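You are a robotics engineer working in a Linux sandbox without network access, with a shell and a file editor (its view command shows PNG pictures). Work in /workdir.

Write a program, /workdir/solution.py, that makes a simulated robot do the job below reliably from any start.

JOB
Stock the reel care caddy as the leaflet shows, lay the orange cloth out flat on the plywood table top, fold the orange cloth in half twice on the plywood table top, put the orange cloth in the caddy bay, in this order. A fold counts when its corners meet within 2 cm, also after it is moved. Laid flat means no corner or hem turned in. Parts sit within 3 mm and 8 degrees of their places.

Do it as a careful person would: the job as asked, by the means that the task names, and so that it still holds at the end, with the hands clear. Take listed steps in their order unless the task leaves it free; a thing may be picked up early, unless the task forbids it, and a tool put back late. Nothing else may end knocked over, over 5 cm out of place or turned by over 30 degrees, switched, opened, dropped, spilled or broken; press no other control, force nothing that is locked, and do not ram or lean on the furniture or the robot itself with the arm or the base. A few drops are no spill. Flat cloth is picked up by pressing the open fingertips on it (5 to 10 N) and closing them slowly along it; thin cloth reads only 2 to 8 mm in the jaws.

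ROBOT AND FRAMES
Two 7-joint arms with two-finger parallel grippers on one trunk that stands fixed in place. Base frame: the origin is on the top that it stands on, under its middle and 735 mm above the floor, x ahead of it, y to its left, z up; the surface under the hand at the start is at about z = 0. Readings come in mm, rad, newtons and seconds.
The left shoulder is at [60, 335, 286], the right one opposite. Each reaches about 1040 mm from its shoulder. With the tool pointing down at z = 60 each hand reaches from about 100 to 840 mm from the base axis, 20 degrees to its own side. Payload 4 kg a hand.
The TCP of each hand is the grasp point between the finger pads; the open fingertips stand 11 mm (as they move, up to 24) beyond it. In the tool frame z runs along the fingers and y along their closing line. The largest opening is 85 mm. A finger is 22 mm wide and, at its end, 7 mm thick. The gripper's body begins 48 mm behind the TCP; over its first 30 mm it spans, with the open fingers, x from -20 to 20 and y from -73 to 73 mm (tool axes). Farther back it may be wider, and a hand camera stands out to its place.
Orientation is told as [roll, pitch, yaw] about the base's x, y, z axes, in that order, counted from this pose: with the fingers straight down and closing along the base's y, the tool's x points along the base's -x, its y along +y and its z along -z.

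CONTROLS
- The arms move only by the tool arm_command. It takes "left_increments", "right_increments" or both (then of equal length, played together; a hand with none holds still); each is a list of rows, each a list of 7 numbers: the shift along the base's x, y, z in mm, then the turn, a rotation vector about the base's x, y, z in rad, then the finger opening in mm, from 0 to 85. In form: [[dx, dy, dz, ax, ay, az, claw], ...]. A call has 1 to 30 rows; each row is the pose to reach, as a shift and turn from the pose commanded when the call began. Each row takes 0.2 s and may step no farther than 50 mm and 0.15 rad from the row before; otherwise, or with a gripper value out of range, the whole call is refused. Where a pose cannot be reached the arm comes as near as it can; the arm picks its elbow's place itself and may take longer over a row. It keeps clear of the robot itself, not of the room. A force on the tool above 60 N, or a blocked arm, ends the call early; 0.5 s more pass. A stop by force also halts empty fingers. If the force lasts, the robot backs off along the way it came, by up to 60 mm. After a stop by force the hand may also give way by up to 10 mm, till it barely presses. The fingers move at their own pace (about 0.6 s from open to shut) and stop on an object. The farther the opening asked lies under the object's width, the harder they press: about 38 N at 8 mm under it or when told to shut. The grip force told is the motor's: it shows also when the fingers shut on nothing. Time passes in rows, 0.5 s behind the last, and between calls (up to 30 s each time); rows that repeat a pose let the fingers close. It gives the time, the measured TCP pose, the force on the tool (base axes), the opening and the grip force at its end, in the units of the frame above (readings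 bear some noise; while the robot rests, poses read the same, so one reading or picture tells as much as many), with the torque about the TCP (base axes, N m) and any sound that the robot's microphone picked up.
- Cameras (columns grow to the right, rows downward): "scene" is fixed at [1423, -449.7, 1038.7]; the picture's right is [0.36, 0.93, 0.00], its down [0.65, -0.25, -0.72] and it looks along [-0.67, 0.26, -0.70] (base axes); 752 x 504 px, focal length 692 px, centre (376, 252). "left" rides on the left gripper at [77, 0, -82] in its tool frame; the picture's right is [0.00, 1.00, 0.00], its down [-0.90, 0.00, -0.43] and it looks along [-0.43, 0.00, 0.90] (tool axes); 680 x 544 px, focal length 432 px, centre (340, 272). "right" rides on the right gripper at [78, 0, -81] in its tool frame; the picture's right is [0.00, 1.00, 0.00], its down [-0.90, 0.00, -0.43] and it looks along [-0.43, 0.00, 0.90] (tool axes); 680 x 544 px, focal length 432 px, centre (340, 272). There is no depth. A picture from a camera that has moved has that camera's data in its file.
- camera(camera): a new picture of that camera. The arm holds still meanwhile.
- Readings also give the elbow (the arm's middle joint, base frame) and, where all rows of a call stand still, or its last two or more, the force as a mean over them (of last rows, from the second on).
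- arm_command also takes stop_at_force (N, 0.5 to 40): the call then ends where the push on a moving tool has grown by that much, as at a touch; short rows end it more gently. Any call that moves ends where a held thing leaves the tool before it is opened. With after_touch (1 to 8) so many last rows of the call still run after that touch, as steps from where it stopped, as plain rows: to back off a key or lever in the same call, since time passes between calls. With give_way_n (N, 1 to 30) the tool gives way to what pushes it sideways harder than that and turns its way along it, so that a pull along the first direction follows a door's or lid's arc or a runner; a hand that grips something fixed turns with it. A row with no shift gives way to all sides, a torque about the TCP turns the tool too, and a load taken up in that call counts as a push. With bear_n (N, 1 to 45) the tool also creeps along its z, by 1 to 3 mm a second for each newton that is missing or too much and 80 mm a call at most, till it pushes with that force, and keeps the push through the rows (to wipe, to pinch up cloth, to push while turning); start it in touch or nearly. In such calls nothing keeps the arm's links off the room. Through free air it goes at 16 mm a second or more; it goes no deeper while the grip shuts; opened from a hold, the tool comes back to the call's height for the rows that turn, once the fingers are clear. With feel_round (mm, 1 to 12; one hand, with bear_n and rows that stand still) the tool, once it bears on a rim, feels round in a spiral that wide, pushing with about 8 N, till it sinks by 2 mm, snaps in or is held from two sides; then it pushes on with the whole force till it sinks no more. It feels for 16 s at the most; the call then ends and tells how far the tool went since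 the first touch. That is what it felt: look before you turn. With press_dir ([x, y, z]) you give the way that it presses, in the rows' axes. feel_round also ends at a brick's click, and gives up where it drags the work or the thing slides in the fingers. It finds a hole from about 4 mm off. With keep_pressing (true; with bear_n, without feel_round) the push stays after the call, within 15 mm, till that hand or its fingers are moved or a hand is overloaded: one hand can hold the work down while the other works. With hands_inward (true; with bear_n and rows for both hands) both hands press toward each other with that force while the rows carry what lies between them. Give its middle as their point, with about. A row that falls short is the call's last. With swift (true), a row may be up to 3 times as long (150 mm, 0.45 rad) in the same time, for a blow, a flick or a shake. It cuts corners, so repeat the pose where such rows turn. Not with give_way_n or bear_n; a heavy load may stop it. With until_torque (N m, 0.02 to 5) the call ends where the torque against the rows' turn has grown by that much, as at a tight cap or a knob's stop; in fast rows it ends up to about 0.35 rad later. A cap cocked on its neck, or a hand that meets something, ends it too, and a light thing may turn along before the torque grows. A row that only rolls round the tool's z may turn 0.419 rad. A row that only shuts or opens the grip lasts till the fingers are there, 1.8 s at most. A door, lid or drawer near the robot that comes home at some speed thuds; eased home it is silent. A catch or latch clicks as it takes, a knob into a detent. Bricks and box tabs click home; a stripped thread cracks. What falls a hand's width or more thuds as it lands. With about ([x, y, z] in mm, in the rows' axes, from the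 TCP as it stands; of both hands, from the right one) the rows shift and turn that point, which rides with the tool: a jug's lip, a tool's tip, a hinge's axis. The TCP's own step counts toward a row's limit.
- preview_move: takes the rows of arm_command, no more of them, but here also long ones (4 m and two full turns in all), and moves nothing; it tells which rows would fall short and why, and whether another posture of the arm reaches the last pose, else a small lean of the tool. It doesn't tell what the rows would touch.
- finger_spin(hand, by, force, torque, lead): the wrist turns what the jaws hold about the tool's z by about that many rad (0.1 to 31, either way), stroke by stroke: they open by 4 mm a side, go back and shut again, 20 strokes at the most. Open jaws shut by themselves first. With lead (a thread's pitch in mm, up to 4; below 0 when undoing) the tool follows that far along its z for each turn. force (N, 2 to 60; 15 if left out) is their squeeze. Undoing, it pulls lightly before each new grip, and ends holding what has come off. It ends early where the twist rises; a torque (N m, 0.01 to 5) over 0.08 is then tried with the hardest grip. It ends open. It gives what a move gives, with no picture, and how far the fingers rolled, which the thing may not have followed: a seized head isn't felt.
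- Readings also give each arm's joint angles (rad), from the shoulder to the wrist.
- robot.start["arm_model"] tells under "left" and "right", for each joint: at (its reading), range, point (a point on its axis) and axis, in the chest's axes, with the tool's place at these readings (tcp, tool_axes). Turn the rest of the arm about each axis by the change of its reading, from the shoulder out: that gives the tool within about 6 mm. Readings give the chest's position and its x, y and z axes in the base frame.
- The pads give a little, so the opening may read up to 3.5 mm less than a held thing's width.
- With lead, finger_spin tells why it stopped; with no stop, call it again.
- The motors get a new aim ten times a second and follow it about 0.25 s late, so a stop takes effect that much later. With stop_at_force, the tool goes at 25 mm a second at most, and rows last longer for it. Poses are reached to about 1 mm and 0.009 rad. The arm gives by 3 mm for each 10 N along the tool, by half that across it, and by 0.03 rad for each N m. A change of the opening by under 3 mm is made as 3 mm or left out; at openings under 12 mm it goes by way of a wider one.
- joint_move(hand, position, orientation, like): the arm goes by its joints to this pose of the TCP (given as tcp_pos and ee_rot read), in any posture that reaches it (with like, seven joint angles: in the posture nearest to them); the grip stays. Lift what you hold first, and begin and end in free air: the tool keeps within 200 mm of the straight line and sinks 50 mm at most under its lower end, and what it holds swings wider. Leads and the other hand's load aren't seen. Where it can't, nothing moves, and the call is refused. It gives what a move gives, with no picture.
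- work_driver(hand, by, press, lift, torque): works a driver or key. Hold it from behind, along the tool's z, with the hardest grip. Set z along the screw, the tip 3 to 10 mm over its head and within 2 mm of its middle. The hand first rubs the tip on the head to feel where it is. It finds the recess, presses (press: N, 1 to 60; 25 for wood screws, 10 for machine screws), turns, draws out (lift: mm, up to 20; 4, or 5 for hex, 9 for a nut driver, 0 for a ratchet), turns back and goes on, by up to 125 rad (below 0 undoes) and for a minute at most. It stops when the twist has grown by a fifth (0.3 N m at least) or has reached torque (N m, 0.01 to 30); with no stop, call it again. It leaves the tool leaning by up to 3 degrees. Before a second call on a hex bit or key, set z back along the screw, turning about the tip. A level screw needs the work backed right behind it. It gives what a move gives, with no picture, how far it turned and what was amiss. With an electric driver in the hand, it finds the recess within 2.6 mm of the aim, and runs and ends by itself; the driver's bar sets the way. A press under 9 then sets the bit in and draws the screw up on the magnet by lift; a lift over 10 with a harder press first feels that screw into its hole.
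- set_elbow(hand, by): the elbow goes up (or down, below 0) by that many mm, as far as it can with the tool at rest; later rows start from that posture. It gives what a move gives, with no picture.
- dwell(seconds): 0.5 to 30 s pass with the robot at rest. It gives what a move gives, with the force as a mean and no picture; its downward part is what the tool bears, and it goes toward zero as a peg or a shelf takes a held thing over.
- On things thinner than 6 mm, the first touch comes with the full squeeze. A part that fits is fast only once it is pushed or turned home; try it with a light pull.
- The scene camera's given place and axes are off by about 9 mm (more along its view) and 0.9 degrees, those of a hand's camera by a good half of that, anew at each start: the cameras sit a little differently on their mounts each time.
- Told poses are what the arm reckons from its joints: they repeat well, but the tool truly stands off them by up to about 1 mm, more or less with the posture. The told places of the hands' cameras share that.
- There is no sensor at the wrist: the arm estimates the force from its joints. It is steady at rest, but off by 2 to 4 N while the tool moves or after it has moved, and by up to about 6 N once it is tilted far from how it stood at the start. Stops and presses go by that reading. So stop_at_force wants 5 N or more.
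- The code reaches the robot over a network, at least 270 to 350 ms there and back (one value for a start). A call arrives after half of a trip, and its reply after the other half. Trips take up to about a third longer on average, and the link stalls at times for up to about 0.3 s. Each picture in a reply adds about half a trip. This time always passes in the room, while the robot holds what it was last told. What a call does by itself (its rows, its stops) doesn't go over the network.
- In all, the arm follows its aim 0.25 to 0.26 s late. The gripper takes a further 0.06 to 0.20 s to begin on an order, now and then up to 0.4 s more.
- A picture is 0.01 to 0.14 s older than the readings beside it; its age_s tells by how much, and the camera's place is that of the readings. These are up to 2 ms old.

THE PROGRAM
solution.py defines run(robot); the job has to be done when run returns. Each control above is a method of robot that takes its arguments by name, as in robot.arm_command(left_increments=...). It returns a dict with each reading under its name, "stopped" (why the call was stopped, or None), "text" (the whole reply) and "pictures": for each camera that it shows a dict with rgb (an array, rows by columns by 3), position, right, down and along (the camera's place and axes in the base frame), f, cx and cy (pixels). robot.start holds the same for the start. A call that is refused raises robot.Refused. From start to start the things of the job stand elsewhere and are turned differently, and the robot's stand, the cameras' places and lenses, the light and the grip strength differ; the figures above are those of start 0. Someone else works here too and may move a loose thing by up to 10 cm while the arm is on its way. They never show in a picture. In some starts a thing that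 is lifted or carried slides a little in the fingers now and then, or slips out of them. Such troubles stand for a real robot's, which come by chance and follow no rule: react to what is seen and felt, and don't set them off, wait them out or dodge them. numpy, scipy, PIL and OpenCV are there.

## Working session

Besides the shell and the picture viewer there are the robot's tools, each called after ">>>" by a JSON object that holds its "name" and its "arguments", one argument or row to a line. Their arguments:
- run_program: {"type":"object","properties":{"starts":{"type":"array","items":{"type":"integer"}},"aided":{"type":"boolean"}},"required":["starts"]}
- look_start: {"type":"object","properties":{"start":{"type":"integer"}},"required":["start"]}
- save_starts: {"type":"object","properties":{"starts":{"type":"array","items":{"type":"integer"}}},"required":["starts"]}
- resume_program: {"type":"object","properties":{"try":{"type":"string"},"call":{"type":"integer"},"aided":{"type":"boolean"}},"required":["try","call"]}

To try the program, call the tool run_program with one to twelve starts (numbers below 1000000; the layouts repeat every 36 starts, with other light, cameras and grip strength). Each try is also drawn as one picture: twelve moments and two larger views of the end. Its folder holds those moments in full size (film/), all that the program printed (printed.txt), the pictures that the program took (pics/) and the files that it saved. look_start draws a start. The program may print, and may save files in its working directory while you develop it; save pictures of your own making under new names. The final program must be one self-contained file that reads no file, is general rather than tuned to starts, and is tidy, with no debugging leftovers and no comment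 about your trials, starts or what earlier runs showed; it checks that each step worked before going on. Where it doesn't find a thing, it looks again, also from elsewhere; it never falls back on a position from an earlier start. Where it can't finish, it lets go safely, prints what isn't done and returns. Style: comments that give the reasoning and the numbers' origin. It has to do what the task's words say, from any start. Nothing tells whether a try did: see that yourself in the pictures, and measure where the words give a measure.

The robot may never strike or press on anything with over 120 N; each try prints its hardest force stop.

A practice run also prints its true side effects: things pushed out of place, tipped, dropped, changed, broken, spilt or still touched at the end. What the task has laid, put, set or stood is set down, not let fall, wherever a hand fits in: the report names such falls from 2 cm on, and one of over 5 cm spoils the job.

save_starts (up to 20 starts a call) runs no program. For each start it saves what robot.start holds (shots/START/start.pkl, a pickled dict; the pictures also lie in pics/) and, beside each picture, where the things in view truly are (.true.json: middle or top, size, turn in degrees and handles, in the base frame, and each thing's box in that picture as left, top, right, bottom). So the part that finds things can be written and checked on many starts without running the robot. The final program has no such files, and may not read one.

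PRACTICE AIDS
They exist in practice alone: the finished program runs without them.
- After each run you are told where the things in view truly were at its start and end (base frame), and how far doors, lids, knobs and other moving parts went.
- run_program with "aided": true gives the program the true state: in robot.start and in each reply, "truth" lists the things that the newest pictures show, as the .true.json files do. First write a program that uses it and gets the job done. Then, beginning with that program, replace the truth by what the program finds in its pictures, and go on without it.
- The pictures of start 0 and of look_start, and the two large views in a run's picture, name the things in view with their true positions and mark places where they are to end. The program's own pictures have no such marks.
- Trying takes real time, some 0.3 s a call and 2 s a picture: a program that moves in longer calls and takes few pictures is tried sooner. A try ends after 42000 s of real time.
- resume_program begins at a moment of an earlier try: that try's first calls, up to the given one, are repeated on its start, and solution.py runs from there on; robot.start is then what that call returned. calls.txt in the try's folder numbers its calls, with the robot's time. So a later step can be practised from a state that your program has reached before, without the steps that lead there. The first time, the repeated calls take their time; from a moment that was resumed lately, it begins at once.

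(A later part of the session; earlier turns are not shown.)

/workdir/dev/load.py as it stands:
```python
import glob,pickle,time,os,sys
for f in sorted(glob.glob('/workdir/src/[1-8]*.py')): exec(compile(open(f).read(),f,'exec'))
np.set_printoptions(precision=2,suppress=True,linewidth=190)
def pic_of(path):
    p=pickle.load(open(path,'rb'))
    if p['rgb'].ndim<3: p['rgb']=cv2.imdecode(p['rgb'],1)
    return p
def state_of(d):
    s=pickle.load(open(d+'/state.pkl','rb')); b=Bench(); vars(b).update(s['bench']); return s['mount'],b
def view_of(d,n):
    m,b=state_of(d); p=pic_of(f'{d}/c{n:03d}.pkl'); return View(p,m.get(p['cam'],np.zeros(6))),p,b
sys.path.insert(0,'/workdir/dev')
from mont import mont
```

```bash
cd /workdir && cat dev/f1.py; python3 dev/f1.py 2>&1 | cut -c1-220 | tail -70
```

```text
"""each first fold: corner heights when flat, by layer; which hem of the last spread became the lower layer; gaps"""
import sys,json,glob,re,numpy as np
rows=[]
for d in sorted(glob.glob('/workdir/runs/04[5-9]_*')+glob.glob('/workdir/runs/05*')):
    flat=None; held=None; lands=[]; lane=None; pend=None; ns=0; sw=0
    for l in open(d+'/log.txt'):
        if l.startswith('NOTE spread'):
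            m=re.search(r'middle=array\(\[([^\]]*)\].*trail=array\(\[([^\]]*)\]',l); pend=[np.array(eval('['+g+']'))[:2] for g in m.groups()]; ns+=1; sw=0
        if l.startswith('NOTE sweep'): sw+=1
        if not l.startswith('EV '): continue
        e=json.loads(l[3:]); k=e['kind']
        if k=='look' and e.get('own'):
            o=np.array(e['own'])
            if pend is not None: held=set(np.argsort((o[:,:2]-pend[0])@pend[1])[:2].tolist()); pend=None
            if e['open']>0.9: flat=o; ftop=e['top']; lands=[]; fn=e['n']
        if k=='landed' and e.get('own'): lands.append(np.array(e['own'])); ln=e['lane']
        if k=='folded' and e['L']>200 and lands and e.get('own'):
            o=np.array(e['own']); p=1 if np.linalg.norm(o[0]-o[1])<np.linalg.norm(o[0]-o[3]) else 3
            pairs=[(0,p),(2,4-p)]; A=(0,4-p); B=(p,2)
            tr=o.mean(0)[:2]-ln[:2]; tr/=np.linalg.norm(tr)
            # lower half: the one that lay toward -trail, given that the held line turns by < 90 deg
            ax=(flat[list(A)].mean(0)-flat[list(B)].mean(0))[:2]; ax/=np.linalg.norm(ax)
            lo,up=(A,B) if ax@tr<0 else (B,A)
            if abs(ax@tr)<0.3: lo,up=(A,B) if o[list(A),2].sum()<o[list(B),2].sum() else (B,A)
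            which='?' if held is None else {2:'held',0:'trail',1:'side'}[len(held&set(lo))]
            f=lambda q:[int(round((q[u,:2]-q[w,:2])@tr)) for w,u in zip(lo,up)]
            print('%4d,%4d tr%4d '%(ln[0],ln[1],np.degrees(np.arctan2(tr[1],tr[0])))+'%-7s #%d n%2d w%d %-5s flat lo%-8s up%-8s top%2d | lower short: 1st %-9s end %-9s z lo%-8s up%-8s G%s'%(d[14:].replace('start',''),fn,ns,sw,which,flat[list(lo),2].astype(int).tolist(),flat[list(up),2].astype(int).tolist(),ftop,f(lands[0]),f(o),o[list(lo),2].astype(int).tolist(),o[list(up),2].astype(int).tolist(),[int(np.linalg.norm(o[w]-o[u])) for w,u in zip(lo,up)]))
            lands=[]
 790, -70 tr  82 045_6   #114 n 0 w0 ?     flat lo[1, 1]   up[11, 10] top15 | lower short: 1st [13, -59] end [38, -4]  z lo[1, 1]   up[3, 6]   G[39, 10]
 570,-350 tr 156 046_1   #258 n 3 w0 trail flat lo[1, 1]   up[2, 3]   top15 | lower short: 1st [29, -32] end [11, 7]   z lo[2, 1]   up[1, 3]   G[14, 21]
 570,-350 tr-166 046_1   #358 n 5 w2 held  flat lo[1, 1]   up[1, 4]   top11 | lower short: 1st [-15, -68] end [-4, -39] z lo[2, 3]   up[3, 2]   G[38, 45]
 790, -70 tr -18 046_13  #195 n 2 w0 side  flat lo[2, 1]   up[2, 2]   top11 | lower short: 1st [-114, -96] end [-7, -7]  z lo[1, 2]   up[3, 3]   G[7, 31]
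 790, -70 tr -63 046_13  #346 n 6 w0 side  flat lo[1, 12]  up[1, 1]   top12 | lower short: 1st [-16, -80] end [2, 2]    z lo[1, 1]   up[2, 3]   G[2, 4]
 590,-390 tr-173 046_19  #279 n 7 w2 trail flat lo[5, 1]   up[14, 1]  top14 | lower short: 1st [-52, 14] end [-9, 4]   z lo[1, 5]   up[14, 6]  G[16, 6]
 790, -30 tr  90 046_8   #281 n 6 w2 side  flat lo[4, 1]   up[1, 1]   top13 | lower short: 1st [-43, 51] end [-4, 12]  z lo[1, 1]   up[5, 3]   G[10, 17]
 730,-130 tr   1 051_0   #241 n 3 w0 held  flat lo[6, 1]   up[1, 1]   top13 | lower short: 1st [1, 1]    end [1, -2]   z lo[1, 1]   up[4, 3]   G[3, 19]
 790,-130 tr  30 051_10  #205 n 3 w0 side  flat lo[3, 1]   up[1, 1]   top12 | lower short: 1st [-2, 0]   end [3, -1]   z lo[1, 8]   up[2, 9]   G[4, 3]
 770,-170 tr  15 051_13  #306 n10 w0 held  flat lo[1, 8]   up[6, 3]   top12 | lower short: 1st [-2, 1]   end [-1, 0]   z lo[2, 1]   up[9, 7]   G[8, 6]
 510,-390 tr-103 051_15  #205 n 3 w0 trail flat lo[8, 3]   up[2, 1]   top 9 | lower short: 1st [31, 7]   end [35, 6]   z lo[1, 1]   up[3, 2]   G[37, 9]
 510,-390 tr-104 051_15  #378 n 7 w1 held  flat lo[2, 11]  up[1, 1]   top11 | lower short: 1st [6, 1]    end [0, 0]    z lo[1, 1]   up[3, 5]   G[3, 6]
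 770,-210 tr  12 051_17  #181 n 2 w0 side  flat lo[8, 1]   up[7, 1]   top19 | lower short: 1st [26, 1]   end [20, -6]  z lo[1, 4]   up[15, 6]  G[24, 6]
 770,-190 tr  61 051_2   #208 n 4 w0 held  flat lo[15, 2]  up[10, 1]  top15 | lower short: 1st [-3, -2]  end [-1, -3]  z lo[1, 1]   up[16, 4]  G[16, 4]
 690,-170 tr  14 051_24  #342 n12 w1 held  flat lo[1, 2]   up[1, 15]  top15 | lower short: 1st [2, -5]   end [0, -5]   z lo[3, 1]   up[4, 19]  G[11, 24]
 790,-170 tr  20 051_28  #327 n11 w0 held  flat lo[10, 1]  up[1, 1]   top14 | lower short: 1st [4, 24]   end [4, 21]   z lo[1, 1]   up[4, 1]   G[12, 25]
 710,-150 tr   0 051_3   #310 n 7 w1 held  flat lo[1, 1]   up[1, 12]  top14 | lower short: 1st [5, -5]   end [3, -6]   z lo[2, 1]   up[4, 16]  G[3, 20]
 470,-490 tr-105 051_31  #267 n 6 w1 held  flat lo[1, 4]   up[1, 15]  top15 | lower short: 1st [-1, -1]  end [-1, 0]   z lo[1, 1]   up[4, 18]  G[7, 19]
 770,-170 tr  13 051_9   #332 n12 w0 held  flat lo[9, 1]   up[26, 9]  top26 | lower short: 1st [-11, 2]  end [-9, 3]   z lo[1, 10]  up[23, 14] G[24, 6]
 770,-130 tr  26 052_0   #330 n10 w1 held  flat lo[4, 1]   up[6, 13]  top13 | lower short: 1st [1, 1]    end [-7, 1]   z lo[1, 8]   up[3, 14]  G[20, 19]
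 770,-130 tr  28 052_13  #310 n 6 w0 trail flat lo[1, 2]   up[7, 1]   top16 | lower short: 1st [5, 13]   end [2, 17]   z lo[4, 11]  up[6, 1]   G[23, 46]
 510,-390 tr-105 052_15  #266 n 5 w0 held  flat lo[1, 4]   up[1, 6]   top11 | lower short: 1st [0, 0]    end [1, 0]    z lo[1, 1]   up[4, 8]   G[5, 8]
 490,-410 tr-105 052_19  #404 n11 w0 trail flat lo[11, 2]  up[4, 3]   top11 | lower short: 1st [65, 1]   end [64, 0]   z lo[4, 6]   up[3, 7]   G[64, 7]
 790, -30 tr 179 052_22  #261 n 6 w0 side  flat lo[1, 1]   up[1, 1]   top15 | lower short: 1st [-29, 12] end [-28, 10] z lo[8, 4]   up[1, 3]   G[37, 28]
 790,-110 tr 178 052_28  #220 n 2 w1 side  flat lo[6, 2]   up[14, 4]  top17 | lower short: 1st [7, -31]  end [7, -30]  z lo[1, 1]   up[17, 3]  G[34, 36]
 770,-150 tr  28 052_28  #469 n12 w3 held  flat lo[1, 5]   up[12, 1]  top12 | lower short: 1st [-2, -1]  end [-2, -2]  z lo[1, 1]   up[14, 3]  G[19, 8]
 790, -50 tr-179 052_9   #384 n12 w0 side  flat lo[4, 2]   up[13, 9]  top13 | lower short: 1st [12, 14]  end [8, 1]    z lo[1, 1]   up[10, 12] G[17, 12]
 510,-390 tr-104 053_1   #185 n 2 w0 trail flat lo[1, 6]   up[1, 1]   top13 | lower short: 1st [32, 32]  end [29, 32]  z lo[1, 1]   up[1, 1]   G[28, 31]
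 790, -30 tr 179 053_12  #268 n 6 w0 trail flat lo[1, 15]  up[14, 4]  top15 | lower short: 1st [10, 3]   end [-1, 6]   z lo[3, 1]   up[16, 7]  G[15, 9]
 810, -50 tr-178 053_14  #191 n 2 w0 held  flat lo[1, 1]   up[1, 1]   top13 | lower short: 1st [2, 0]    end [2, 1]    z lo[1, 5]   up[4, 5]   G[7, 7]
 790, -50 tr 178 053_16  #202 n 3 w0 trail flat lo[3, 13]  up[1, 1]   top13 | lower short: 1st [4, 9]    end [4, 10]   z lo[1, 1]   up[2, 4]   G[5, 11]
 790,-130 tr  31 053_18  #194 n 2 w1 trail flat lo[1, 21]  up[1, 1]   top21 | lower short: 1st [4, -1]   end [4, -1]   z lo[1, 1]   up[2, 2]   G[6, 6]
 810, -70 tr-177 053_20  #271 n 6 w0 held  flat lo[3, 1]   up[7, 4]   top11 | lower short: 1st [16, 2]   end [11, 0]   z lo[1, 1]   up[6, 6]   G[12, 5]
 790, -30 tr 178 053_21  #229 n 4 w0 trail flat lo[1, 12]  up[1, 1]   top14 | lower short: 1st [3, 11]   end [1, 5]    z lo[1, 1]   up[1, 3]   G[7, 8]
 490,-490 tr  44 053_33  #236 n 3 w0 trail flat lo[1, 7]   up[1, 1]   top 9 | lower short: 1st [3, 23]   end [3, 2]    z lo[2, 1]   up[2, 2]   G[10, 5]
 790, -50 tr 177 053_4   #221 n 4 w0 held  flat lo[1, 1]   up[26, 1]  top26 | lower short: 1st [-10, -11] end [-11, -10] z lo[1, 3]   up[30, 1]  G[41, 13]
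 790, -50 tr 176 053_4   #267 n 5 w0 trail flat lo[1, 1]   up[1, 1]   top16 | lower short: 1st [14, 92]  end [5, 62]   z lo[1, 1]   up[2, 1]   G[5, 64]
 790,-170 tr  14 053_4   #381 n 9 w0 held  flat lo[1, 1]   up[15, 4]  top15 | lower short: 1st [17, 3]   end [15, -1]  z lo[1, 1]   up[18, 4]  G[25, 4]
 770,-130 tr  30 053_7   #285 n 7 w1 side  flat lo[4, 1]   up[17, 8]  top17 | lower short: 1st [15, -2]  end [10, -2]  z lo[1, 4]   up[27, 10] G[28, 6]
 790, -90 tr-173 053_7   #423 n12 w0 held  flat lo[13, 1]  up[16, 1]  top18 | lower short: 1st [-7, -1]  end [-7, -4]  z lo[1, 3]   up[18, 3]  G[18, 45]
 770,-130 tr  28 053_8   #370 n10 w2 held  flat lo[1, 3]   up[9, 18]  top18 | lower short: 1st [17, -5]  end [11, -7]  z lo[1, 1]   up[8, 21]  G[14, 29]
 770,-190 tr  31 055_18  #3 n 0 w0 ?     flat lo[1, 21]  up[1, 1]   top21 | lower short: 1st [4, 0]    end [5, -1]   z lo[2, 1]   up[2, 2]   G[7, 5]
Traceback (most recent call last):
  File "/workdir/dev/f1.py", line 6, in <module>
    for l in open(d+'/log.txt'):
             ~~~~^^^^^^^^^^^^^^
FileNotFoundError: [Errno 2] No such file or directory: '/workdir/runs/056_start0/log.txt'
```

```bash
cd /workdir && cat src/75_plan.py
```

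```text
# ------------------------------------------------------- planning to hang and lay the cloth

PINCH = 40.0            # opening of a pinch; it takes half of that up into the jaws
PINCH_INSET = 31.0      # from a corner along its hem: nearer, the outer finger curls the corner under

# One way to hang the cloth from two pinches and lay it down: the span between them, how far
# behind them it comes to lie, its length then, how far the fingers point toward it, and the
# pinches' path (behind and over their last place). Down a slope the hem trails from its first
# touch, about 35 mm behind its last place, and the drag pulls it straight.
Drape = namedtuple("Drape", "span behind length nod path")
SPREAD = Drape(200.0, 295.0, SIDE, 0.0, ((370, 323), (170, 146), (55, 45), (15, 18), (0, 14)))
FOLD = Drape(278.0, 143.0, SIDE / 2, 0.75, ((195, 175), (180, 150), (140, 115), (45, 38), (0, 12)))

# Where the held line comes to rest: its middle, its heading, and the way the cloth trails.
Lane = namedtuple("Lane", "middle heading trail")
Spot = namedtuple("Spot", "cost point closing")


def fingertip(pose):
    """The spot that the shut fingers pinch: of leaning ones it is toward their lower edge."""
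    x, _, z = axes_of(pose).T
    return pose[:3] + 24 * z - 8 * np.clip(x[2] / 0.15, -1, 1) * x


def tips_at(point, facing, lean, opening=0.0):
    pose = pose_at(point, facing, lean, opening)
    return changed(pose, by=point - fingertip(pose))


def touching(point, facing, lean, opening):
    """The pose whose fingertips just touch one layer of cloth there."""
    pose = tips_at(point, facing, lean, opening)
    return changed(pose, z=point[2] + 1 + tip_drop(pose))


def camera_height(pose):
    return pose[2] + axes_of(pose)[2] @ CAMERA


def toward_each_other(poses):
    """For each hand, the part along its jaws of the way toward the other hand."""
    middle = np.mean([pose[:3] for pose in poses.values()], 0)
    jaws = {hand: at(axes_of(pose)[:, 1], 0) for hand, pose in poses.items()}
    return {hand: jaws[hand] * (jaws[hand] @ unit(at(middle - pose[:3], 0))) for hand, pose in poses.items()}


def workable(bench, poses, margin=8):
    return (all(can_take(hand, pose) and bench.clearance(hand, pose) > margin
                for hand, pose in poses.items()) and (len(poses) < 2 or gap_between(poses) > 6))


def cheapest(options, count=None):
    return sorted(options, key=lambda option: option[0])[:count]


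def least_cost(options, most):
    return min([most, *(option[0] for option in options)])


def pinch_poses(bench, hand, spots):
    """(cost, pose) of pinches there. Both fingertips must touch, so they lean only sideways."""
    options = []
    for (cost, point, closing), side in itertools.product(spots, (-1, 1)):
        facing = closing + side * np.pi / 2
        tips = point + np.outer([-1, 0, 1], toward(closing)) * (PINCH / 2 + 14)
        floors = floor_under(bench.frame(), tips)
        if (twist(hand, pose_at(point, facing)) < TWIST and dist(point[:2], SHOULDER[hand][:2]) < 940
                and floors.max() == floors.min() < RACK_Z and bench.overhang(tips).max() < -3):
            for lean in np.radians(np.arange(-42, 43, 7)):
                pose = touching(at(point, floors[0]), facing, toward(facing) * lean, PINCH)
                # Bench.clearance takes the bay as filled to the brim.
                if workable(bench, {hand: changed(pose, by=UP * RACK_Z * (floors[0] > 0))}, 4):
                    options.append((cost + 3 * lean ** 2 + 0.03 * twist(hand, pose) ** 2, pose))
    return cheapest(options)


def pinch_pairs(bench, ends, count):
    """The cheapest (cost, poses by hand) for a hand at one of the spots of each end."""
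    pairs = []
    for order in (ends, ends[::-1]):
        left, right = (pinch_poses(bench, *job)[:16] for job in zip(HANDS, order))
        pairs += [(a[0] + b[0], dict(zip(HANDS, (a[1], b[1])))) for a in left for b in right]

    def apart(poses):   # also when they have shut, and each has come nearer by that
        return min(gap_between(poses), 6 + gap_between(
            {hand: changed(poses[hand], by=way * PINCH / 2)
             for hand, way in toward_each_other(poses).items()})) > 12

    return list(itertools.islice((pair for pair in cheapest(pairs) if apart(pair[1])), count))


def corner_spots(outline, corner, partner, offset):
    """Pinches that far from the tip along its hem, with both fingertips on the cloth."""
    hem = max((turn(side * np.pi / 4) @ corner.inward for side in (-1, 1)),
              key=lambda hem: hem @ (partner - corner.point))
    wanted = corner.point + hem * offset
    points, spots = grid(wanted, (45, 45), 3, 0).reshape(-1, 3), []
    for turned in np.radians(np.arange(-90, 90, 22.5)):
        closing = heading(hem) + turned
        pads = np.array([toward(closing) * s * (PINCH / 2 + 5) + toward(closing + np.pi / 2) * t
                         for s in (-1, 0, 1) for t in (-10, 10)])
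        good = points[(outline.inside(points[:, None] + pads) > 2).all(1)]
        if len(good):
            away = np.linalg.norm(good - wanted, axis=1)
            # A ridge along the hem would leave the hem creased under; one across it doesn't.
            # That matters the more, the nearer the cloth is to flat.
            spots.append(Spot(away.min() / 30 + (1 + 8 * (outline.area / SIDE ** 2) ** 2) * abs(turned),
                              good[away.argmin()], closing))
    return spots


def hem_pinches(bench, quad):
    """Pinch pairs at the ends of the quad's first hem; 13 mm inside it, the whole width of the
    fingertips is on the cloth."""
    along = unit(at(quad[1] - quad[0], 0))
    return pinch_pairs(bench, [
        [Spot(0, at(corner, 0) + way * PINCH_INSET + np.cross(UP, along) * 13, heading(along))]
        for corner, way in ((quad[0], along), (quad[1], -along))], 1)


def middle_pinches(bench, quad):
    """Pinch pairs that raise a ridge along the line half way from the quad's first hem."""
    ends = at(quad[0] + quad[3], 0) / 2, at(quad[1] + quad[2], 0) / 2
    along = unit(ends[1] - ends[0])
    # A pinch that is turned a little can lean toward its shoulder, and so reaches farther.
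    return pinch_pairs(bench, [
        [Spot(20 * turned ** 2, end + way * (SIDE - FOLD.span) / 2, heading(along) + np.pi / 2 + turned)
         for turned in np.radians([0, -6, 6, -12, 12])] for end, way in zip(ends, (along, -along))], 2)


def each_hem(quad):
    return [np.roll(quad, k, 0) for k in range(4)]


def laid_quad(lane, drape):
    """The corners as the cloth lies then, counterclockwise."""
    return rectangle(lane.middle + lane.trail * (drape.behind - drape.length), lane.trail, drape.length, SIDE)


def rectangle(hem, axis, length, width):
    """The corners, counterclockwise, beginning with the two of the hem whose middle is given."""
    return to_base([*hem[:2], heading(axis)],
                   [[s * length, t * width / 2, 0] for s, t in ((0, 1), (0, -1), (1, -1), (1, 1))])


def to_the_left(lane):
    """1 if the cloth trails to the left of the held line, else -1."""
    return np.cross(toward(lane.heading), lane.trail)[2]


class Hold:
    """The hands on the cloth as one frame. Its places are (middle of the pinches, heading of
    their line, nod of the fingers to the left of it). The hands lean as little as they can."""

    def __init__(self, poses):
        self.hands = list(poses)
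        tips = np.array([fingertip(pose) for pose in poses.values()])
        self.middle, self.span = at(tips.mean(0), 0), dist(tips[0, :2], tips[-1, :2])
        self.heading = heading(tips[-1] - tips[0]) if self.span else poses[self.hands[0]][3]
        self.grips = {hand: (axes_of(pose), pose[3]) for hand, pose in poses.items()}
        self.first_heading = self.heading

    def hand_at(self, hand, point, angle, nod, lean):
        """The pose with that nod, leaning by that much more away from its shoulder."""
        return tips_at(point, self.grips[hand][1] + angle - self.first_heading,
                       toward(angle + np.pi / 2) * nod + outward(hand, point) * lean)

    def reaching(self, hand, *place):
        """That pose with the least lean that keeps the wrist in reach."""
        lean = 0.0
        while True:
            pose = self.hand_at(hand, *place, lean)
            beyond = dist(wrist_of(pose), SHOULDER[hand]) - LONGEST + 4
            if beyond <= 0 or lean > 1.3:
                return pose
            lean += beyond / WRIST_BACK + 0.03   # it takes at least the first part

    def poses(self, middle, angle, nod):
        # Hands that are in each other's way nod apart. If one leaned along the line toward the
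        # other, it would turn its corner of the cloth under.
        for apart in np.arange(0, 0.9, 0.08):
            poses = {}
            for hand, side in zip(self.hands, (-1, 1)):
                point = middle + toward(angle) * side * self.span / 2
                own = np.sign(np.cross(toward(angle), outward(hand, point))[2])
                poses[hand] = self.reaching(hand, point, angle, nod + own * apart)
            if len(poses) < 2 or gap_between(poses) > 12:
                break
        return poses

    def turning(self, lane):
        """The matrix that turns the cloth from where it was pinched into that lane."""
        return turn(lane.heading - self.first_heading)

    def lead(self, lane):
        """How far the fingers swing ahead on their way down the lane."""
        return 0.0

    def awkwardness(self, lane, drape):
        """What speaks against the hands' poses at the lane's end."""
        return 0.0

    def laying(self, lane, drape):
        """The places down the lane."""
        last, lead = self.heading + wrap(lane.heading - self.heading), self.lead(lane)
        return [(lane.middle + lane.trail * back + UP * up, last,
                 (drape.nod - lead * (1 - back / drape.path[0][0])) * to_the_left(lane))
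                for back, up in drape.path]

    def way_to(self, bench, lane, drape):
        """The places from the pinches up, over and down the lane; or None."""
        down = self.laying(lane, drape)
        top, last, nod = down[0]
        over = [(self.middle + (top - self.middle) * t, self.heading + (last - self.heading) * t, nod * t)
                for t in np.linspace(0, 1, 7)]

        def brushes(places):
            return bench.over_tall_things(np.array([p + toward(angle) * SIDE * t for p, angle, _ in places
                                                    for t in np.linspace(-0.45, 0.45, 7)]))

        z = drape.path[0][1] + 15 + TALLEST * brushes(over[1:])
        way = ([(at(self.middle, up), self.heading, 0) for up in (40, z / 2)]
               + [(at(p, z), *angles) for p, *angles in over] + down)
        checks = [down[-1], *down[:3], *way[1:8:2], way[0], way[2], (at(lane.middle, 130), *down[0][1:])]
        return way if not brushes(down[:3]) and self.can_follow(bench, checks) else None

    def can_follow(self, bench, places):
        return all(workable(bench, poses, 4) and min(map(camera_height, poses.values())) > 35
                   for poses in (self.poses(*place) for place in places))


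class HemHold(Hold):
    """A hold near the ends of a hem. Each pinch is a short ridge across the hem. If its outer end
    comes down first, the corner beside it is dragged under; so that end is to land raised."""

    RAISED = 0.25

    def __init__(self, poses, centre):
        super().__init__(poses)
        # 1 if the cloth lies well to the left of the line, -1 if to the right.
        self.side = np.clip(np.cross(toward(self.heading), centre - self.middle)[2] / 80, -1, 1)

    def turns_over(self, lane):
        """1 if the cloth gets its other face up in that lane, -1 if not, between if unsure."""
        return -self.side * to_the_left(lane)

    def ridges(self, lane):
        """By hand, in its tool's axes: the way along its ridge that leads down the lane."""
        ahead = -lane.trail @ self.turning(lane)
        return {hand: R.T @ toward(facing) * np.sign(toward(facing) @ ahead)
                for hand, (R, facing) in self.grips.items()}

    def lead(self, lane):
        # Beyond 0.8 rad a camera on the hand's lower side would meet the table.
        pinched = max(np.arcsin(ridge[2]) for ridge in self.ridges(lane).values())
        return np.clip(pinched + self.RAISED, 0, 0.8) * (self.turns_over(lane) < 0.5)

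    def awkwardness(self, lane, drape):
        # Jaws that slant can't smooth the ridge out: only one fingertip touches.
        axes = {hand: axes_of(pose) for hand, pose in self.poses(*self.laying(lane, drape)[-1]).items()}
        low = [max(self.RAISED - axes[hand][2] @ ridge, 0) for hand, ridge in self.ridges(lane).items()]
        return (16 * np.square(low).sum() * (self.turns_over(lane) < 0.5)
                + sum(8 * R[2, 1] ** 2 + 30 * max(np.arccos(-R[2, 2]) - 0.85, 0) ** 2 for R in axes.values()))


class RidgeHold(Hold):
    """A hold on a ridge along the line: the hands only nod about it, so that it stays straight."""

    def hand_at(self, hand, point, angle, nod, lean):
        nod += lean * np.sign(np.cross(toward(angle), outward(hand, point))[2])
        R = cv2.Rodrigues(toward(angle) * nod)[0] @ turn(angle - self.first_heading) @ self.grips[hand][0]
        pose = pose_of(point, R, 0.0)
        pose = tips_at(point, pose[3], pose[4:6])
        return changed(pose, z=max(pose[2], tip_drop(pose) + 3))


class Lanes:
    """The places where cloth can be laid in one way, best first. then(lane, purpose) is the cost
    of taking it up from there for the next step."""

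    def __init__(self, bench, drape, then):
        self.bench, self.drape = bench, drape
        self.then = functools.cache(lambda k, purpose: then(self.all[k][1], purpose))
        middles = bench.cells[::4, ::4].reshape(-1, 3)
        middles, self.all = middles[bench.cloth_room(middles) > 25], []
        # From the left hand's pinch to the right hand's is the base's -y, give or take 105 degrees.
        for angle, side in itertools.product(np.radians(np.arange(-195, 16, 15)), (-1, 1)):
            trail = np.cross(UP, toward(angle)) * side
            quad = laid_quad(Lane(np.zeros(3), angle, trail), drape)
            room, landing = (bench.cloth_room(middles[:, None] + border_of(quad, 5) + trail * back).min(1)
                             for back in (0, 35))
            cost = np.maximum(60 - np.minimum(room, landing + 15), 0) / 15 + 100 * (room < 32) + 100 * (landing < 12)
            for hand, end in zip(HANDS, (-0.5, 0.5)):
                # With the fingers plumb an arm reaches 720 mm; in the air it may lean for more.
                for back, easy in ((0, 700), (drape.path[0][0], 840)):
                    point = middles + toward(angle) * end * drape.span + trail * (back - WRIST_BACK * np.sin(drape.nod))
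                    reach = np.linalg.norm((point - SHOULDER[hand])[:, :2], axis=1)
                    cost += (np.maximum(np.maximum(reach - easy, 430 - reach), 0) / 150) ** 2
                cost += (np.linalg.norm((middles + quad.mean(0) - SHOULDER[hand])[:, :2], axis=1) / 800) ** 4
                # The knuckles of a hand that nods are low, 85 mm behind the cloth.
                knuckles = from_base(bench.frame(), middles + toward(angle) * end * drape.span - trail * 85)
                cost += drape.nod * (np.maximum(40 - outside_box(knuckles, *WALLS), 0) / 10
                                     + 100 * (knuckles[:, 1] > -40) * (np.abs(knuckles[:, 0]) < 400))
            self.all += [(cost[k], Lane(middles[k], angle, trail)) for k in np.argsort(cost)[:16] if cost[k] < 15]
        self.all = cheapest(self.all)

    def best(self, hold, purpose, extra=lambda lane: 0, most=50.0):
        """(cost, lane, way) of the best one that these hands can follow; extra is a further cost."""
        best = most, None, None
        for cost, k in cheapest((cost + 0.25 * abs(wrap(lane.heading - hold.heading)) + extra(lane), k)
                                for k, (cost, lane) in enumerate(self.all)):
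            if cost > best[0] - 0.3:
                break
            lane = self.all[k][1]
            cost += hold.awkwardness(lane, self.drape)
            way = cost < best[0] - 0.3 and hold.way_to(self.bench, lane, self.drape)
            if way and cost + self.then(k, purpose) < best[0]:
                best = cost + self.then(k, purpose), lane, way
        return best


def fold_plan(bench, lanes, quad, risks, trailed, most):
    """(poses, lane, way, end) to lift the flat cloth by its middle line and lay it doubled, or None.

    end is the way along the lane's line to the hem that the second fold is to lay on top, and
    risks tells for each hem what speaks against that. The half that goes under is best not the
    one that trailed in the last spread: its corners are apt to tuck in. The two risks together
    may be as great as most.
    """
    best, options = (40.0, None), []
    for hem, risk in zip(each_hem(quad), risks):
        pinches = middle_pinches(bench, np.roll(hem, 1, 0)) if risk <= most else []
        options += [(cost + risk, risk, axis_of(hem), poses) for cost, poses in pinches]
    for cost, risk, inward, poses in cheapest(options):
        hold = RidgeHold(poses)
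        end = -np.sign(inward @ toward(hold.heading))

        def tucking(lane):
            extra = 3 - 3 * lane.trail @ hold.turning(lane) @ trailed
            return extra if risk + extra <= most else np.inf

        extra, lane, way = lanes.best(hold, end, tucking, best[0] - cost)
        if lane:
            best = cost + extra, (poses, lane, way, end * toward(lane.heading))
    return best[1]


def fold_places(bench, lanes, quad, risks, trailed, most):
    """(cost, quad) of nearby places from which the flat cloth can be folded, with some reach to spare."""
    shifts, leans = grid((0, 0), (240, 240), 6, 0).reshape(-1, 3), np.radians(np.arange(-42, 43, 7))
    middles, places = at(quad.mean(0), 0) + shifts, []
    for turned in np.radians(np.arange(-30, 31, 7.5)):
        shape = (quad - quad.mean(0)) @ turn(turned).T
        room = bench.cloth_room(middles[:, None] + border_of(shape, 8)).min(1)
        for along in (axis_of(hem) for k, hem in enumerate(each_hem(shape)) if min(risks[k % 2::2]) <= most):
            wrists = (WRIST_BACK + 24) * (np.outer(np.cos(leans), UP) + np.outer(np.sin(leans), along))
            cost = (np.linalg.norm(shifts, axis=1) / 150 + 4 * abs(turned)
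                    + np.maximum(25 - room, 0) / 10 + 100 * (room < 10))
            for hand, end in zip(HANDS, (-0.5, 0.5)):
                spare = LONGEST - np.linalg.norm(
                    middles[:, None] + along * end * FOLD.span + wrists - SHOULDER[hand], axis=2)
                cost += (2 * leans ** 2 + np.maximum(20 - spare, 0) / 8 + 100 * (spare < 4)).min(1)
            places += [(cost.min(), middles[cost.argmin()] + shape)] * bool(cost.min() < 6)
    return list(itertools.islice((place for place in cheapest(places, 6)
                                  if fold_plan(bench, lanes, place[1], risks, trailed, most)), 2))
```

```bash
cd /workdir && sed -i "s#for d in sorted(glob.glob('/workdir/runs/04\[5-9\]_\*')+glob.glob('/workdir/runs/05\*')):#import os\nfor d in [d for d in sorted(glob.glob('/workdir/runs/'+(sys.argv[1] if len(sys.argv)>1 else '0[4-9]*'))) if os.path.exists(d+'/log.txt')]:#" dev/f1.py && python3 dev/f1.py '058*' | cut -c1-200
cat > dev/h1.py <<'E'
import sys,json,numpy as np
d='/workdir/runs/'+sys.argv[1]; lo,hi=int(sys.argv[2]),int(sys.argv[3])
for l in open(d+'/log.txt'):
    if l.startswith('EV '):
        e=json.loads(l[3:])
        if lo<=e['n']<=hi and e.get('own'):
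            print(e['n'],e['t'],e['kind'],' '.join('(%d,%d,%d)'%tuple(c) for c in e['own']), e.get('top'), e.get('lane',''))
E
python3 dev/h1.py 058_start0 320 440; echo;python3 dev/h1.py 058_start2 344 470; echo; python3 dev/h1.py 058_start10 344 470
```

```text
 790, -30 tr 178 058_0   #322 n 9 w0 held  flat lo[1, 3]   up[1, 4]   top12 | lower short: 1st [45, 31]  end [28, -11] z lo[5, 1]   up[1, 13]  G[30, 20]
 810, -70 tr-178 058_10  #198 n 2 w0 held  flat lo[2, 1]   up[2, 1]   top13 | lower short: 1st [-4, 5]   end [-17, 6]  z lo[1, 3]   up[3, 3]   G[21, 14]
 790, -70 tr  58 058_10  #358 n 7 w0 side  flat lo[1, 3]   up[9, 3]   top 9 | lower short: 1st [0, 1]    end [-9, 29]  z lo[5, 1]   up[11, 6]  G[11, 30]
 790,-170 tr  13 058_17  #258 n 4 w0 held  flat lo[1, 1]   up[1, 1]   top11 | lower short: 1st [-19, 2]  end [-19, 3]  z lo[1, 1]   up[3, 2]   G[19, 3]
 770,-150 tr  33 058_2   #374 n 9 w1 held  flat lo[1, 10]  up[3, 3]   top10 | lower short: 1st [-32, -1] end [-41, -2] z lo[12, 1]  up[6, 6]   G[41, 8]
 710,-170 tr 167 058_24  #277 n 6 w0 held  flat lo[7, 1]   up[3, 1]   top14 | lower short: 1st [2, 9]    end [1, 7]    z lo[1, 7]   up[6, 8]   G[6, 9]
 810, -70 tr 177 058_3   #226 n 4 w0 held  flat lo[7, 1]   up[3, 1]   top12 | lower short: 1st [10, 18]  end [6, 18]   z lo[1, 2]   up[7, 1]   G[8, 20]
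 790, -50 tr-179 058_6   #202 n 3 w0 held  flat lo[1, 1]   up[10, 1]  top14 | lower short: 1st [2, 6]    end [0, 11]   z lo[3, 6]   up[11, 3]  G[8, 13]
 790, -90 tr  72 058_9   #268 n 4 w1 side  flat lo[1, 11]  up[6, 1]   top11 | lower short: 1st [4, -2]   end [4, -1]   z lo[1, 1]   up[8, 1]   G[18, 13]
322 852 look (636,49,1) (939,51,1) (945,-262,3) (640,-259,4) 12.0 
322 852 tidied (636,49,1) (939,51,1) (945,-262,3) (640,-259,4) 12.0 
351 917 landed (645,121,1) (690,126,13) (688,-174,2) (657,-186,6) 25.0 [790.0, -30.0, -1.5707963267948963]
358 929 landed (647,121,1) (675,132,4) (654,-184,1) (665,-173,12) 25.0 [790.0, -30.0, -1.5707963267948963]
363 940 look (647,121,1) (675,132,5) (653,-184,1) (664,-172,13) 21.0 
363 940 folded (647,121,1) (675,132,5) (653,-184,1) (664,-172,13) 21.0 
371 960 look (611,-105,1) (637,-93,5) (610,-408,1) (621,-398,12) 21.0 
378 974 look (611,-106,1) (638,-94,5) (609,-409,1) (620,-399,11) 21.0 
385 988 look (611,-107,1) (638,-94,5) (608,-410,1) (619,-400,11) 21.0 
392 1002 look (612,-107,1) (638,-95,4) (607,-411,1) (618,-401,11) 20.0 
403 1033 look (609,-99,2) (636,-88,4) (606,-107,22) (612,-95,1) 33.0 
403 1033 folded (609,-99,2) (636,-88,4) (606,-107,22) (612,-95,1) 33.0 
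407 1037 top (609,-99,2) (636,-88,4) (606,-107,22) (612,-95,1) 33.0 
417 1065 look (352,-424,-9) (339,-403,3) (357,-432,16) (348,-422,-9) 31.0 
433 1109 gauge (353,-427,-5) (339,-405,3) (359,-433,14) (348,-426,-3) None 
433 1109 stowed (353,-427,-5) (339,-405,3) (359,-433,14) (348,-426,-3) 31.0 
435 1113 look (353,-427,-5) (339,-405,3) (359,-433,14) (348,-426,-3) 31.0 
435 1113 tidied (353,-427,-5) (339,-405,3) (359,-433,14) (348,-426,-3) 31.0 

344 871 look (617,141,1) (927,124,2) (921,-183,3) (609,-169,11) 12.0 
344 871 tidied (617,141,1) (927,124,2) (921,-183,3) (609,-169,11) 12.0 
367 915 look (617,141,1) (927,124,2) (921,-183,3) (609,-169,11) 12.0 
374 935 look (615,132,1) (923,118,3) (915,-195,3) (602,-176,10) 10.0 
387 970 landed (804,57,6) (778,38,3) (966,-211,7) (969,-214,1) 26.0 [770.0, -150.0, -1.0471975511965974]
394 983 landed (805,56,12) (770,33,5) (965,-210,7) (969,-214,1) 26.0 [770.0, -150.0, -1.0471975511965974]
404 1017 look (805,59,12) (770,37,6) (960,-208,6) (965,-212,1) 24.0 
404 1017 folded (805,59,12) (770,37,6) (960,-208,6) (965,-212,1) 24.0 
413 1044 look (609,-398,9) (650,-406,9) (645,-92,7) (645,-84,1) 23.0 
420 1057 look (607,-408,7) (647,-416,6) (637,-101,7) (637,-93,1) 24.0 
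427 1070 look (606,-412,-2) (647,-421,6) (632,-106,7) (632,-98,1) 24.0 
438 1100 look (626,-105,7) (667,-99,5) (632,-105,6) (631,-97,1) 27.0 
438 1100 folded (626,-105,7) (667,-99,5) (632,-105,6) (631,-97,1) 27.0 
442 1105 top (626,-105,7) (667,-99,5) (632,-105,6) (631,-97,1) 27.0 
452 1133 look (405,-426,1) (394,-386,6) (404,-418,1) (399,-415,-11) 27.0 
468 1173 gauge (406,-429,-1) (394,-389,7) (404,-421,0) (400,-416,-8) None 
468 1173 stowed (406,-429,-1) (394,-389,7) (404,-421,0) (400,-416,-8) 27.0 
470 1176 look (406,-429,-1) (394,-389,7) (404,-421,0) (400,-416,-8) 27.0 
470 1176 tidied (406,-429,-1) (394,-389,7) (404,-421,0) (400,-416,-8) 27.0 

351 874 look (939,88,8) (628,109,3) (600,-189,3) (910,-220,1) 9.0 
358 897 look (962,37,9) (659,109,3) (587,-189,3) (892,-262,1) 9.0 
370 928 landed (998,-28,9) (727,129,4) (721,131,1) (994,-26,1) 24.0 [790.0, -70.0, -0.5235987755982989]
378 942 landed (995,-36,11) (730,124,7) (709,103,1) (995,-26,5) 24.0 [790.0, -70.0, -0.5235987755982989]
388 970 look (995,-36,11) (730,124,6) (709,103,1) (995,-26,5) 20.0 
388 970 folded (995,-36,11) (730,124,6) (709,103,1) (995,-26,5) 20.0 
396 995 look (754,-416,7) (768,-103,6) (769,-95,1) (762,-409,2) 13.0 
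403 1008 look (761,-418,5) (766,-104,6) (768,-96,1) (769,-411,0) 12.0 
414 1039 look (764,-86,1) (766,-101,3) (768,-95,1) (772,-99,5) 25.0 
414 1039 folded (764,-86,1) (766,-101,3) (768,-95,1) (772,-99,5) 25.0 
418 1044 top (764,-86,1) (766,-101,3) (768,-95,1) (772,-99,5) 25.0 
428 1073 look (503,-415,-8) (490,-419,-3) (497,-414,-13) (491,-424,-1) 25.0 
444 1122 gauge (504,-423,-5) (489,-424,0) (497,-402,1) (490,-431,1) None 
444 1122 stowed (504,-423,-5) (489,-424,0) (497,-402,1) (490,-431,1) 25.0 
446 1126 look (504,-423,-5) (489,-424,0) (497,-402,1) (490,-431,1) 25.0 
446 1126 tidied (504,-423,-5) (489,-424,0) (497,-402,1) (490,-431,1) 25.0 
```

```bash
cd /workdir && cat dev/rect.py | head -40; for s in 0 2 10 17 3; do grep -E '"kind": "(landed|folded)"' runs/058_start$s/log.txt | python3 -c "
import sys,json
print('$s',[(json.loads(l[3:])['kind'],json.loads(l[3:])['n']) for l in sys.stdin])"; done
```

```text
"""rect.py cols size half run:n ...: rectified views about the true cloth middle, with true corners"""
exec(open('/workdir/dev/load.py').read())
cols,size,H=int(sys.argv[1]),int(sys.argv[2]),int(sys.argv[3]); ims=[]
for r in sys.argv[4:]:
    r,_,ns=r.partition(':'); d='runs/'+r
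    for n in ns.split(','):
        v,p,b=view_of(d,int(n)); t=[x for x in p['truth'] if x['name']=='orange cloth'][0]; o=np.array(t['own_corners']); c=t['centre']
        cells=grid(c,(H,H),2*H/size,2)[:size,:size]; im=np.ascontiguousarray(v.sample(v.rgb,v.project(cells))[::-1])
        for k,q in enumerate(o):
            x,y=((q[:2]-cells[0,0,:2])*size/(2*H)).astype(int).tolist(); cv2.circle(im,(x,size-1-y),2,(0,0,255),-1); cv2.putText(im,'%d z%d'%(k,q[2]),(x+5,size-y+(12 if k%2 else -4)),0,0.4,(0,0,255),1)
        cv2.putText(im,'%s #%s %.2f'%(r[9:],n,t['lies_open']),(3,14),0,0.45,(0,0,0),1); ims.append(im)
while len(ims)%cols: ims.append(ims[0]*0)
cv2.imwrite('tmp/v.jpg',np.vstack([np.hstack(ims[k:k+cols]) for k in range(0,len(ims),cols)])[...,::-1],[1,88])
0 [('landed', 351), ('landed', 358), ('folded', 363), ('folded', 403)]
2 [('landed', 387), ('landed', 394), ('folded', 404), ('folded', 438)]
10 [('landed', 227), ('landed', 234), ('folded', 239), ('landed', 370), ('landed', 378), ('folded', 388), ('folded', 414)]
17 [('landed', 271), ('landed', 279), ('folded', 284)]
3 [('landed', 255), ('landed', 262), ('folded', 267), ('folded', 286)]
```

```bash
cd /workdir && python3 dev/rect.py 3 560 190 058_start0:363 058_start2:404 058_start10:239,388 058_start17:284 058_start3:267
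```

```text
(no output)
```

View /workdir/tmp/v.jpg

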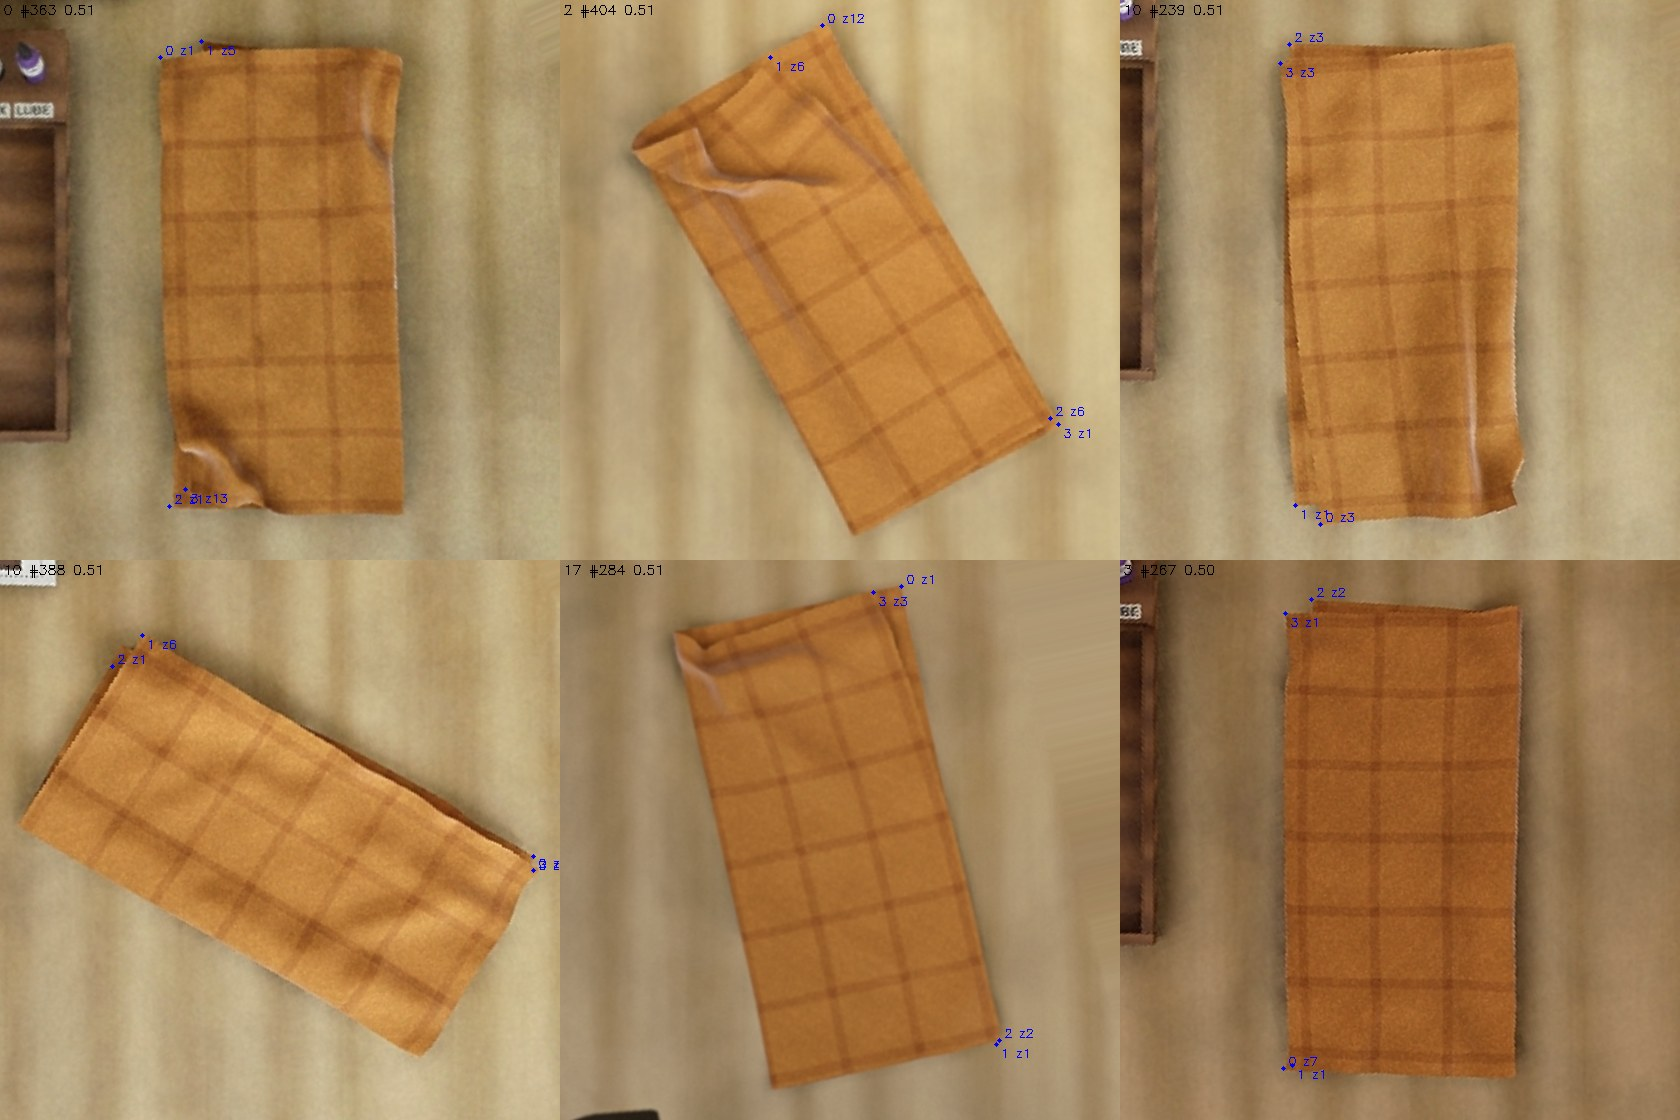

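```bash
cd /workdir && python3 dev/h1.py 058_start6 240 310; python3 dev/h1.py 058_start24 318 340; sed -n '/"kind": "fold1"/,/NOTE spread/p' runs/058_start17/log.txt | cut -c1-260 | head -40; python3 dev/rect.py 3 560 130 058_start6:261,275,304 058_start24:336 058_start10:414,428
```

```text
242 584 look (653,106,11) (651,-205,3) (662,-212,6) (653,104,3) 14.0 
242 584 folded (653,106,11) (651,-205,3) (662,-212,6) (653,104,3) 14.0 
250 603 look (612,-100,11) (602,-412,3) (613,-419,2) (611,-103,4) 14.0 
261 633 look (611,-99,3) (599,-103,3) (609,-96,5) (611,-102,1) 25.0 
261 633 folded (611,-99,3) (599,-103,3) (609,-96,5) (611,-102,1) 25.0 
265 638 top (611,-99,3) (599,-103,3) (609,-96,5) (611,-102,1) 25.0 
275 666 look (401,-414,2) (405,-425,2) (400,-418,4) (404,-414,0) 21.0 
291 705 gauge (401,-419,-1) (406,-428,-1) (401,-421,2) (405,-417,-3) None 
304 744 look (534,-105,13) (536,-102,14) (526,-107,14) (534,-100,9) 30.0 
304 744 folded (534,-105,13) (536,-102,14) (526,-107,14) (534,-100,9) 30.0 
304 744 stowed (534,-105,13) (536,-102,14) (526,-107,14) (534,-100,9) 30.0 
306 747 look (534,-105,13) (536,-102,14) (526,-107,14) (534,-100,9) 30.0 
306 747 tidied (534,-105,13) (536,-102,14) (526,-107,14) (534,-100,9) 30.0 
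318 767 look (535,-293,6) (612,9,8) (620,13,7) (537,-289,1) 13.0 
318 767 folded (535,-293,6) (612,9,8) (620,13,7) (537,-289,1) 13.0 
325 782 look (564,-420,-4) (563,-107,9) (570,-101,8) (565,-413,-7) 15.0 
336 813 look (561,-94,8) (563,-104,4) (569,-100,3) (561,-103,13) 31.0 
336 813 folded (561,-94,8) (563,-104,4) (569,-100,3) (561,-103,13) 31.0 
338 816 look (561,-94,8) (563,-104,4) (569,-100,3) (561,-103,13) 31.0 
338 816 tidied (561,-94,8) (563,-104,4) (569,-100,3) (561,-103,13) 31.0 
EV {"kind": "fold1", "n": 284, "t": 674, "ok": true}
NOTE slid None
NOTE slid None
NOTE edge None (array([ 918.05, -400.33,    0.  ]), array([-0.01,  1.  ,  0.  ]))
EV {"kind": "fold2", "n": 284, "t": 674, "ok": false}
  #285 677s/2940r   | l [500.  399.7 450. ] F[ 0 -2  0] w84.8 g0 q3,5,6,7 [-1.3 -2.6 -1.9  2.7] ez645 | r [ 770.4 -172.6  450.3] F[-2  0 -1] w85.2 g0 q3,5,6,7 [ 0.8 -0.7  1.4  0.2] ez593
  #REFUSED joint_move it found no way there; nothing moved
  #286 680s/2949r joint_move  | r [ 409.7 -605.   449.9] F[-1  0 -2] w85.2 g0 q3,5,6,7 [ 0.8 -0.3  1.8  0.2] ez675
  #REFUSED joint_move it found no way there; nothing moved
  #287 681s/2954r joint_move  | r [ 409.6 -605.1  449.9] F[-1  0 -2] w85.2 g0 q3,5,6,7 [ 0.8 -0.3  1.8  0.2] ez675
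  #288 683s/2959r set_elbow {'by': 52.69091571412761} | l [500.2 399.6 450.2] F[ 0 -2 -1] w84.8 g0 q3,5,6,7 [-0.6 -2.9 -1.8  3. ] ez675
  #289 684s/2961r set_elbow {'by': 12.92508685857345} | r [ 409.4 -605.2  449.9] F[-1  0 -2] w85.2 g0 q3,5,6,7 [ 0.8 -0.3  1.8  0.2] ez675
  #290 688s/2969r   | l [500.1 400.1 449.9] F[ 0 -3  0] w84.8 g0 q3,5,6,7 [-1.  -2.7 -1.9  2.8] ez661 | r [ 709.4 -185.8  452.8] F[-2  0 -2] w85.2 g0 q3,5,6,7 [ 0.4 -0.3  1.4  0.1] ez634
  #291 picture right
EV {"kind": "look", "n": 291, "t": 688, "area": 0.5136940686784599, "whole": true, "quad": [[748.42, -13.8], [817.77, -322.39], [969.5, -289.28], [900.12, 17.42]], "own": [[903.0, 19.0, 1.0], [967.0, -292.0, 1.0], [969.0, -289.0, 2.0], [884.0, 15.0, 3.0]], "op
EV {"kind": "tidied", "n": 291, "t": 688, "says": false, "faults": [], "own": [[903.0, 19.0, 1.0], [967.0, -292.0, 1.0], [969.0, -289.0, 2.0], [884.0, 15.0, 3.0]], "open": 0.51, "top": 19.0}
NOTE spread -1.46 [(array([888., -17.]), -25), (array([ 951., -260.]), -1)] Lane(middle=array([950., -70.,   0.]), heading=np.float64(-1.5707963267948966), trail=array([-1., -0.,  0.])) over -0.8
```

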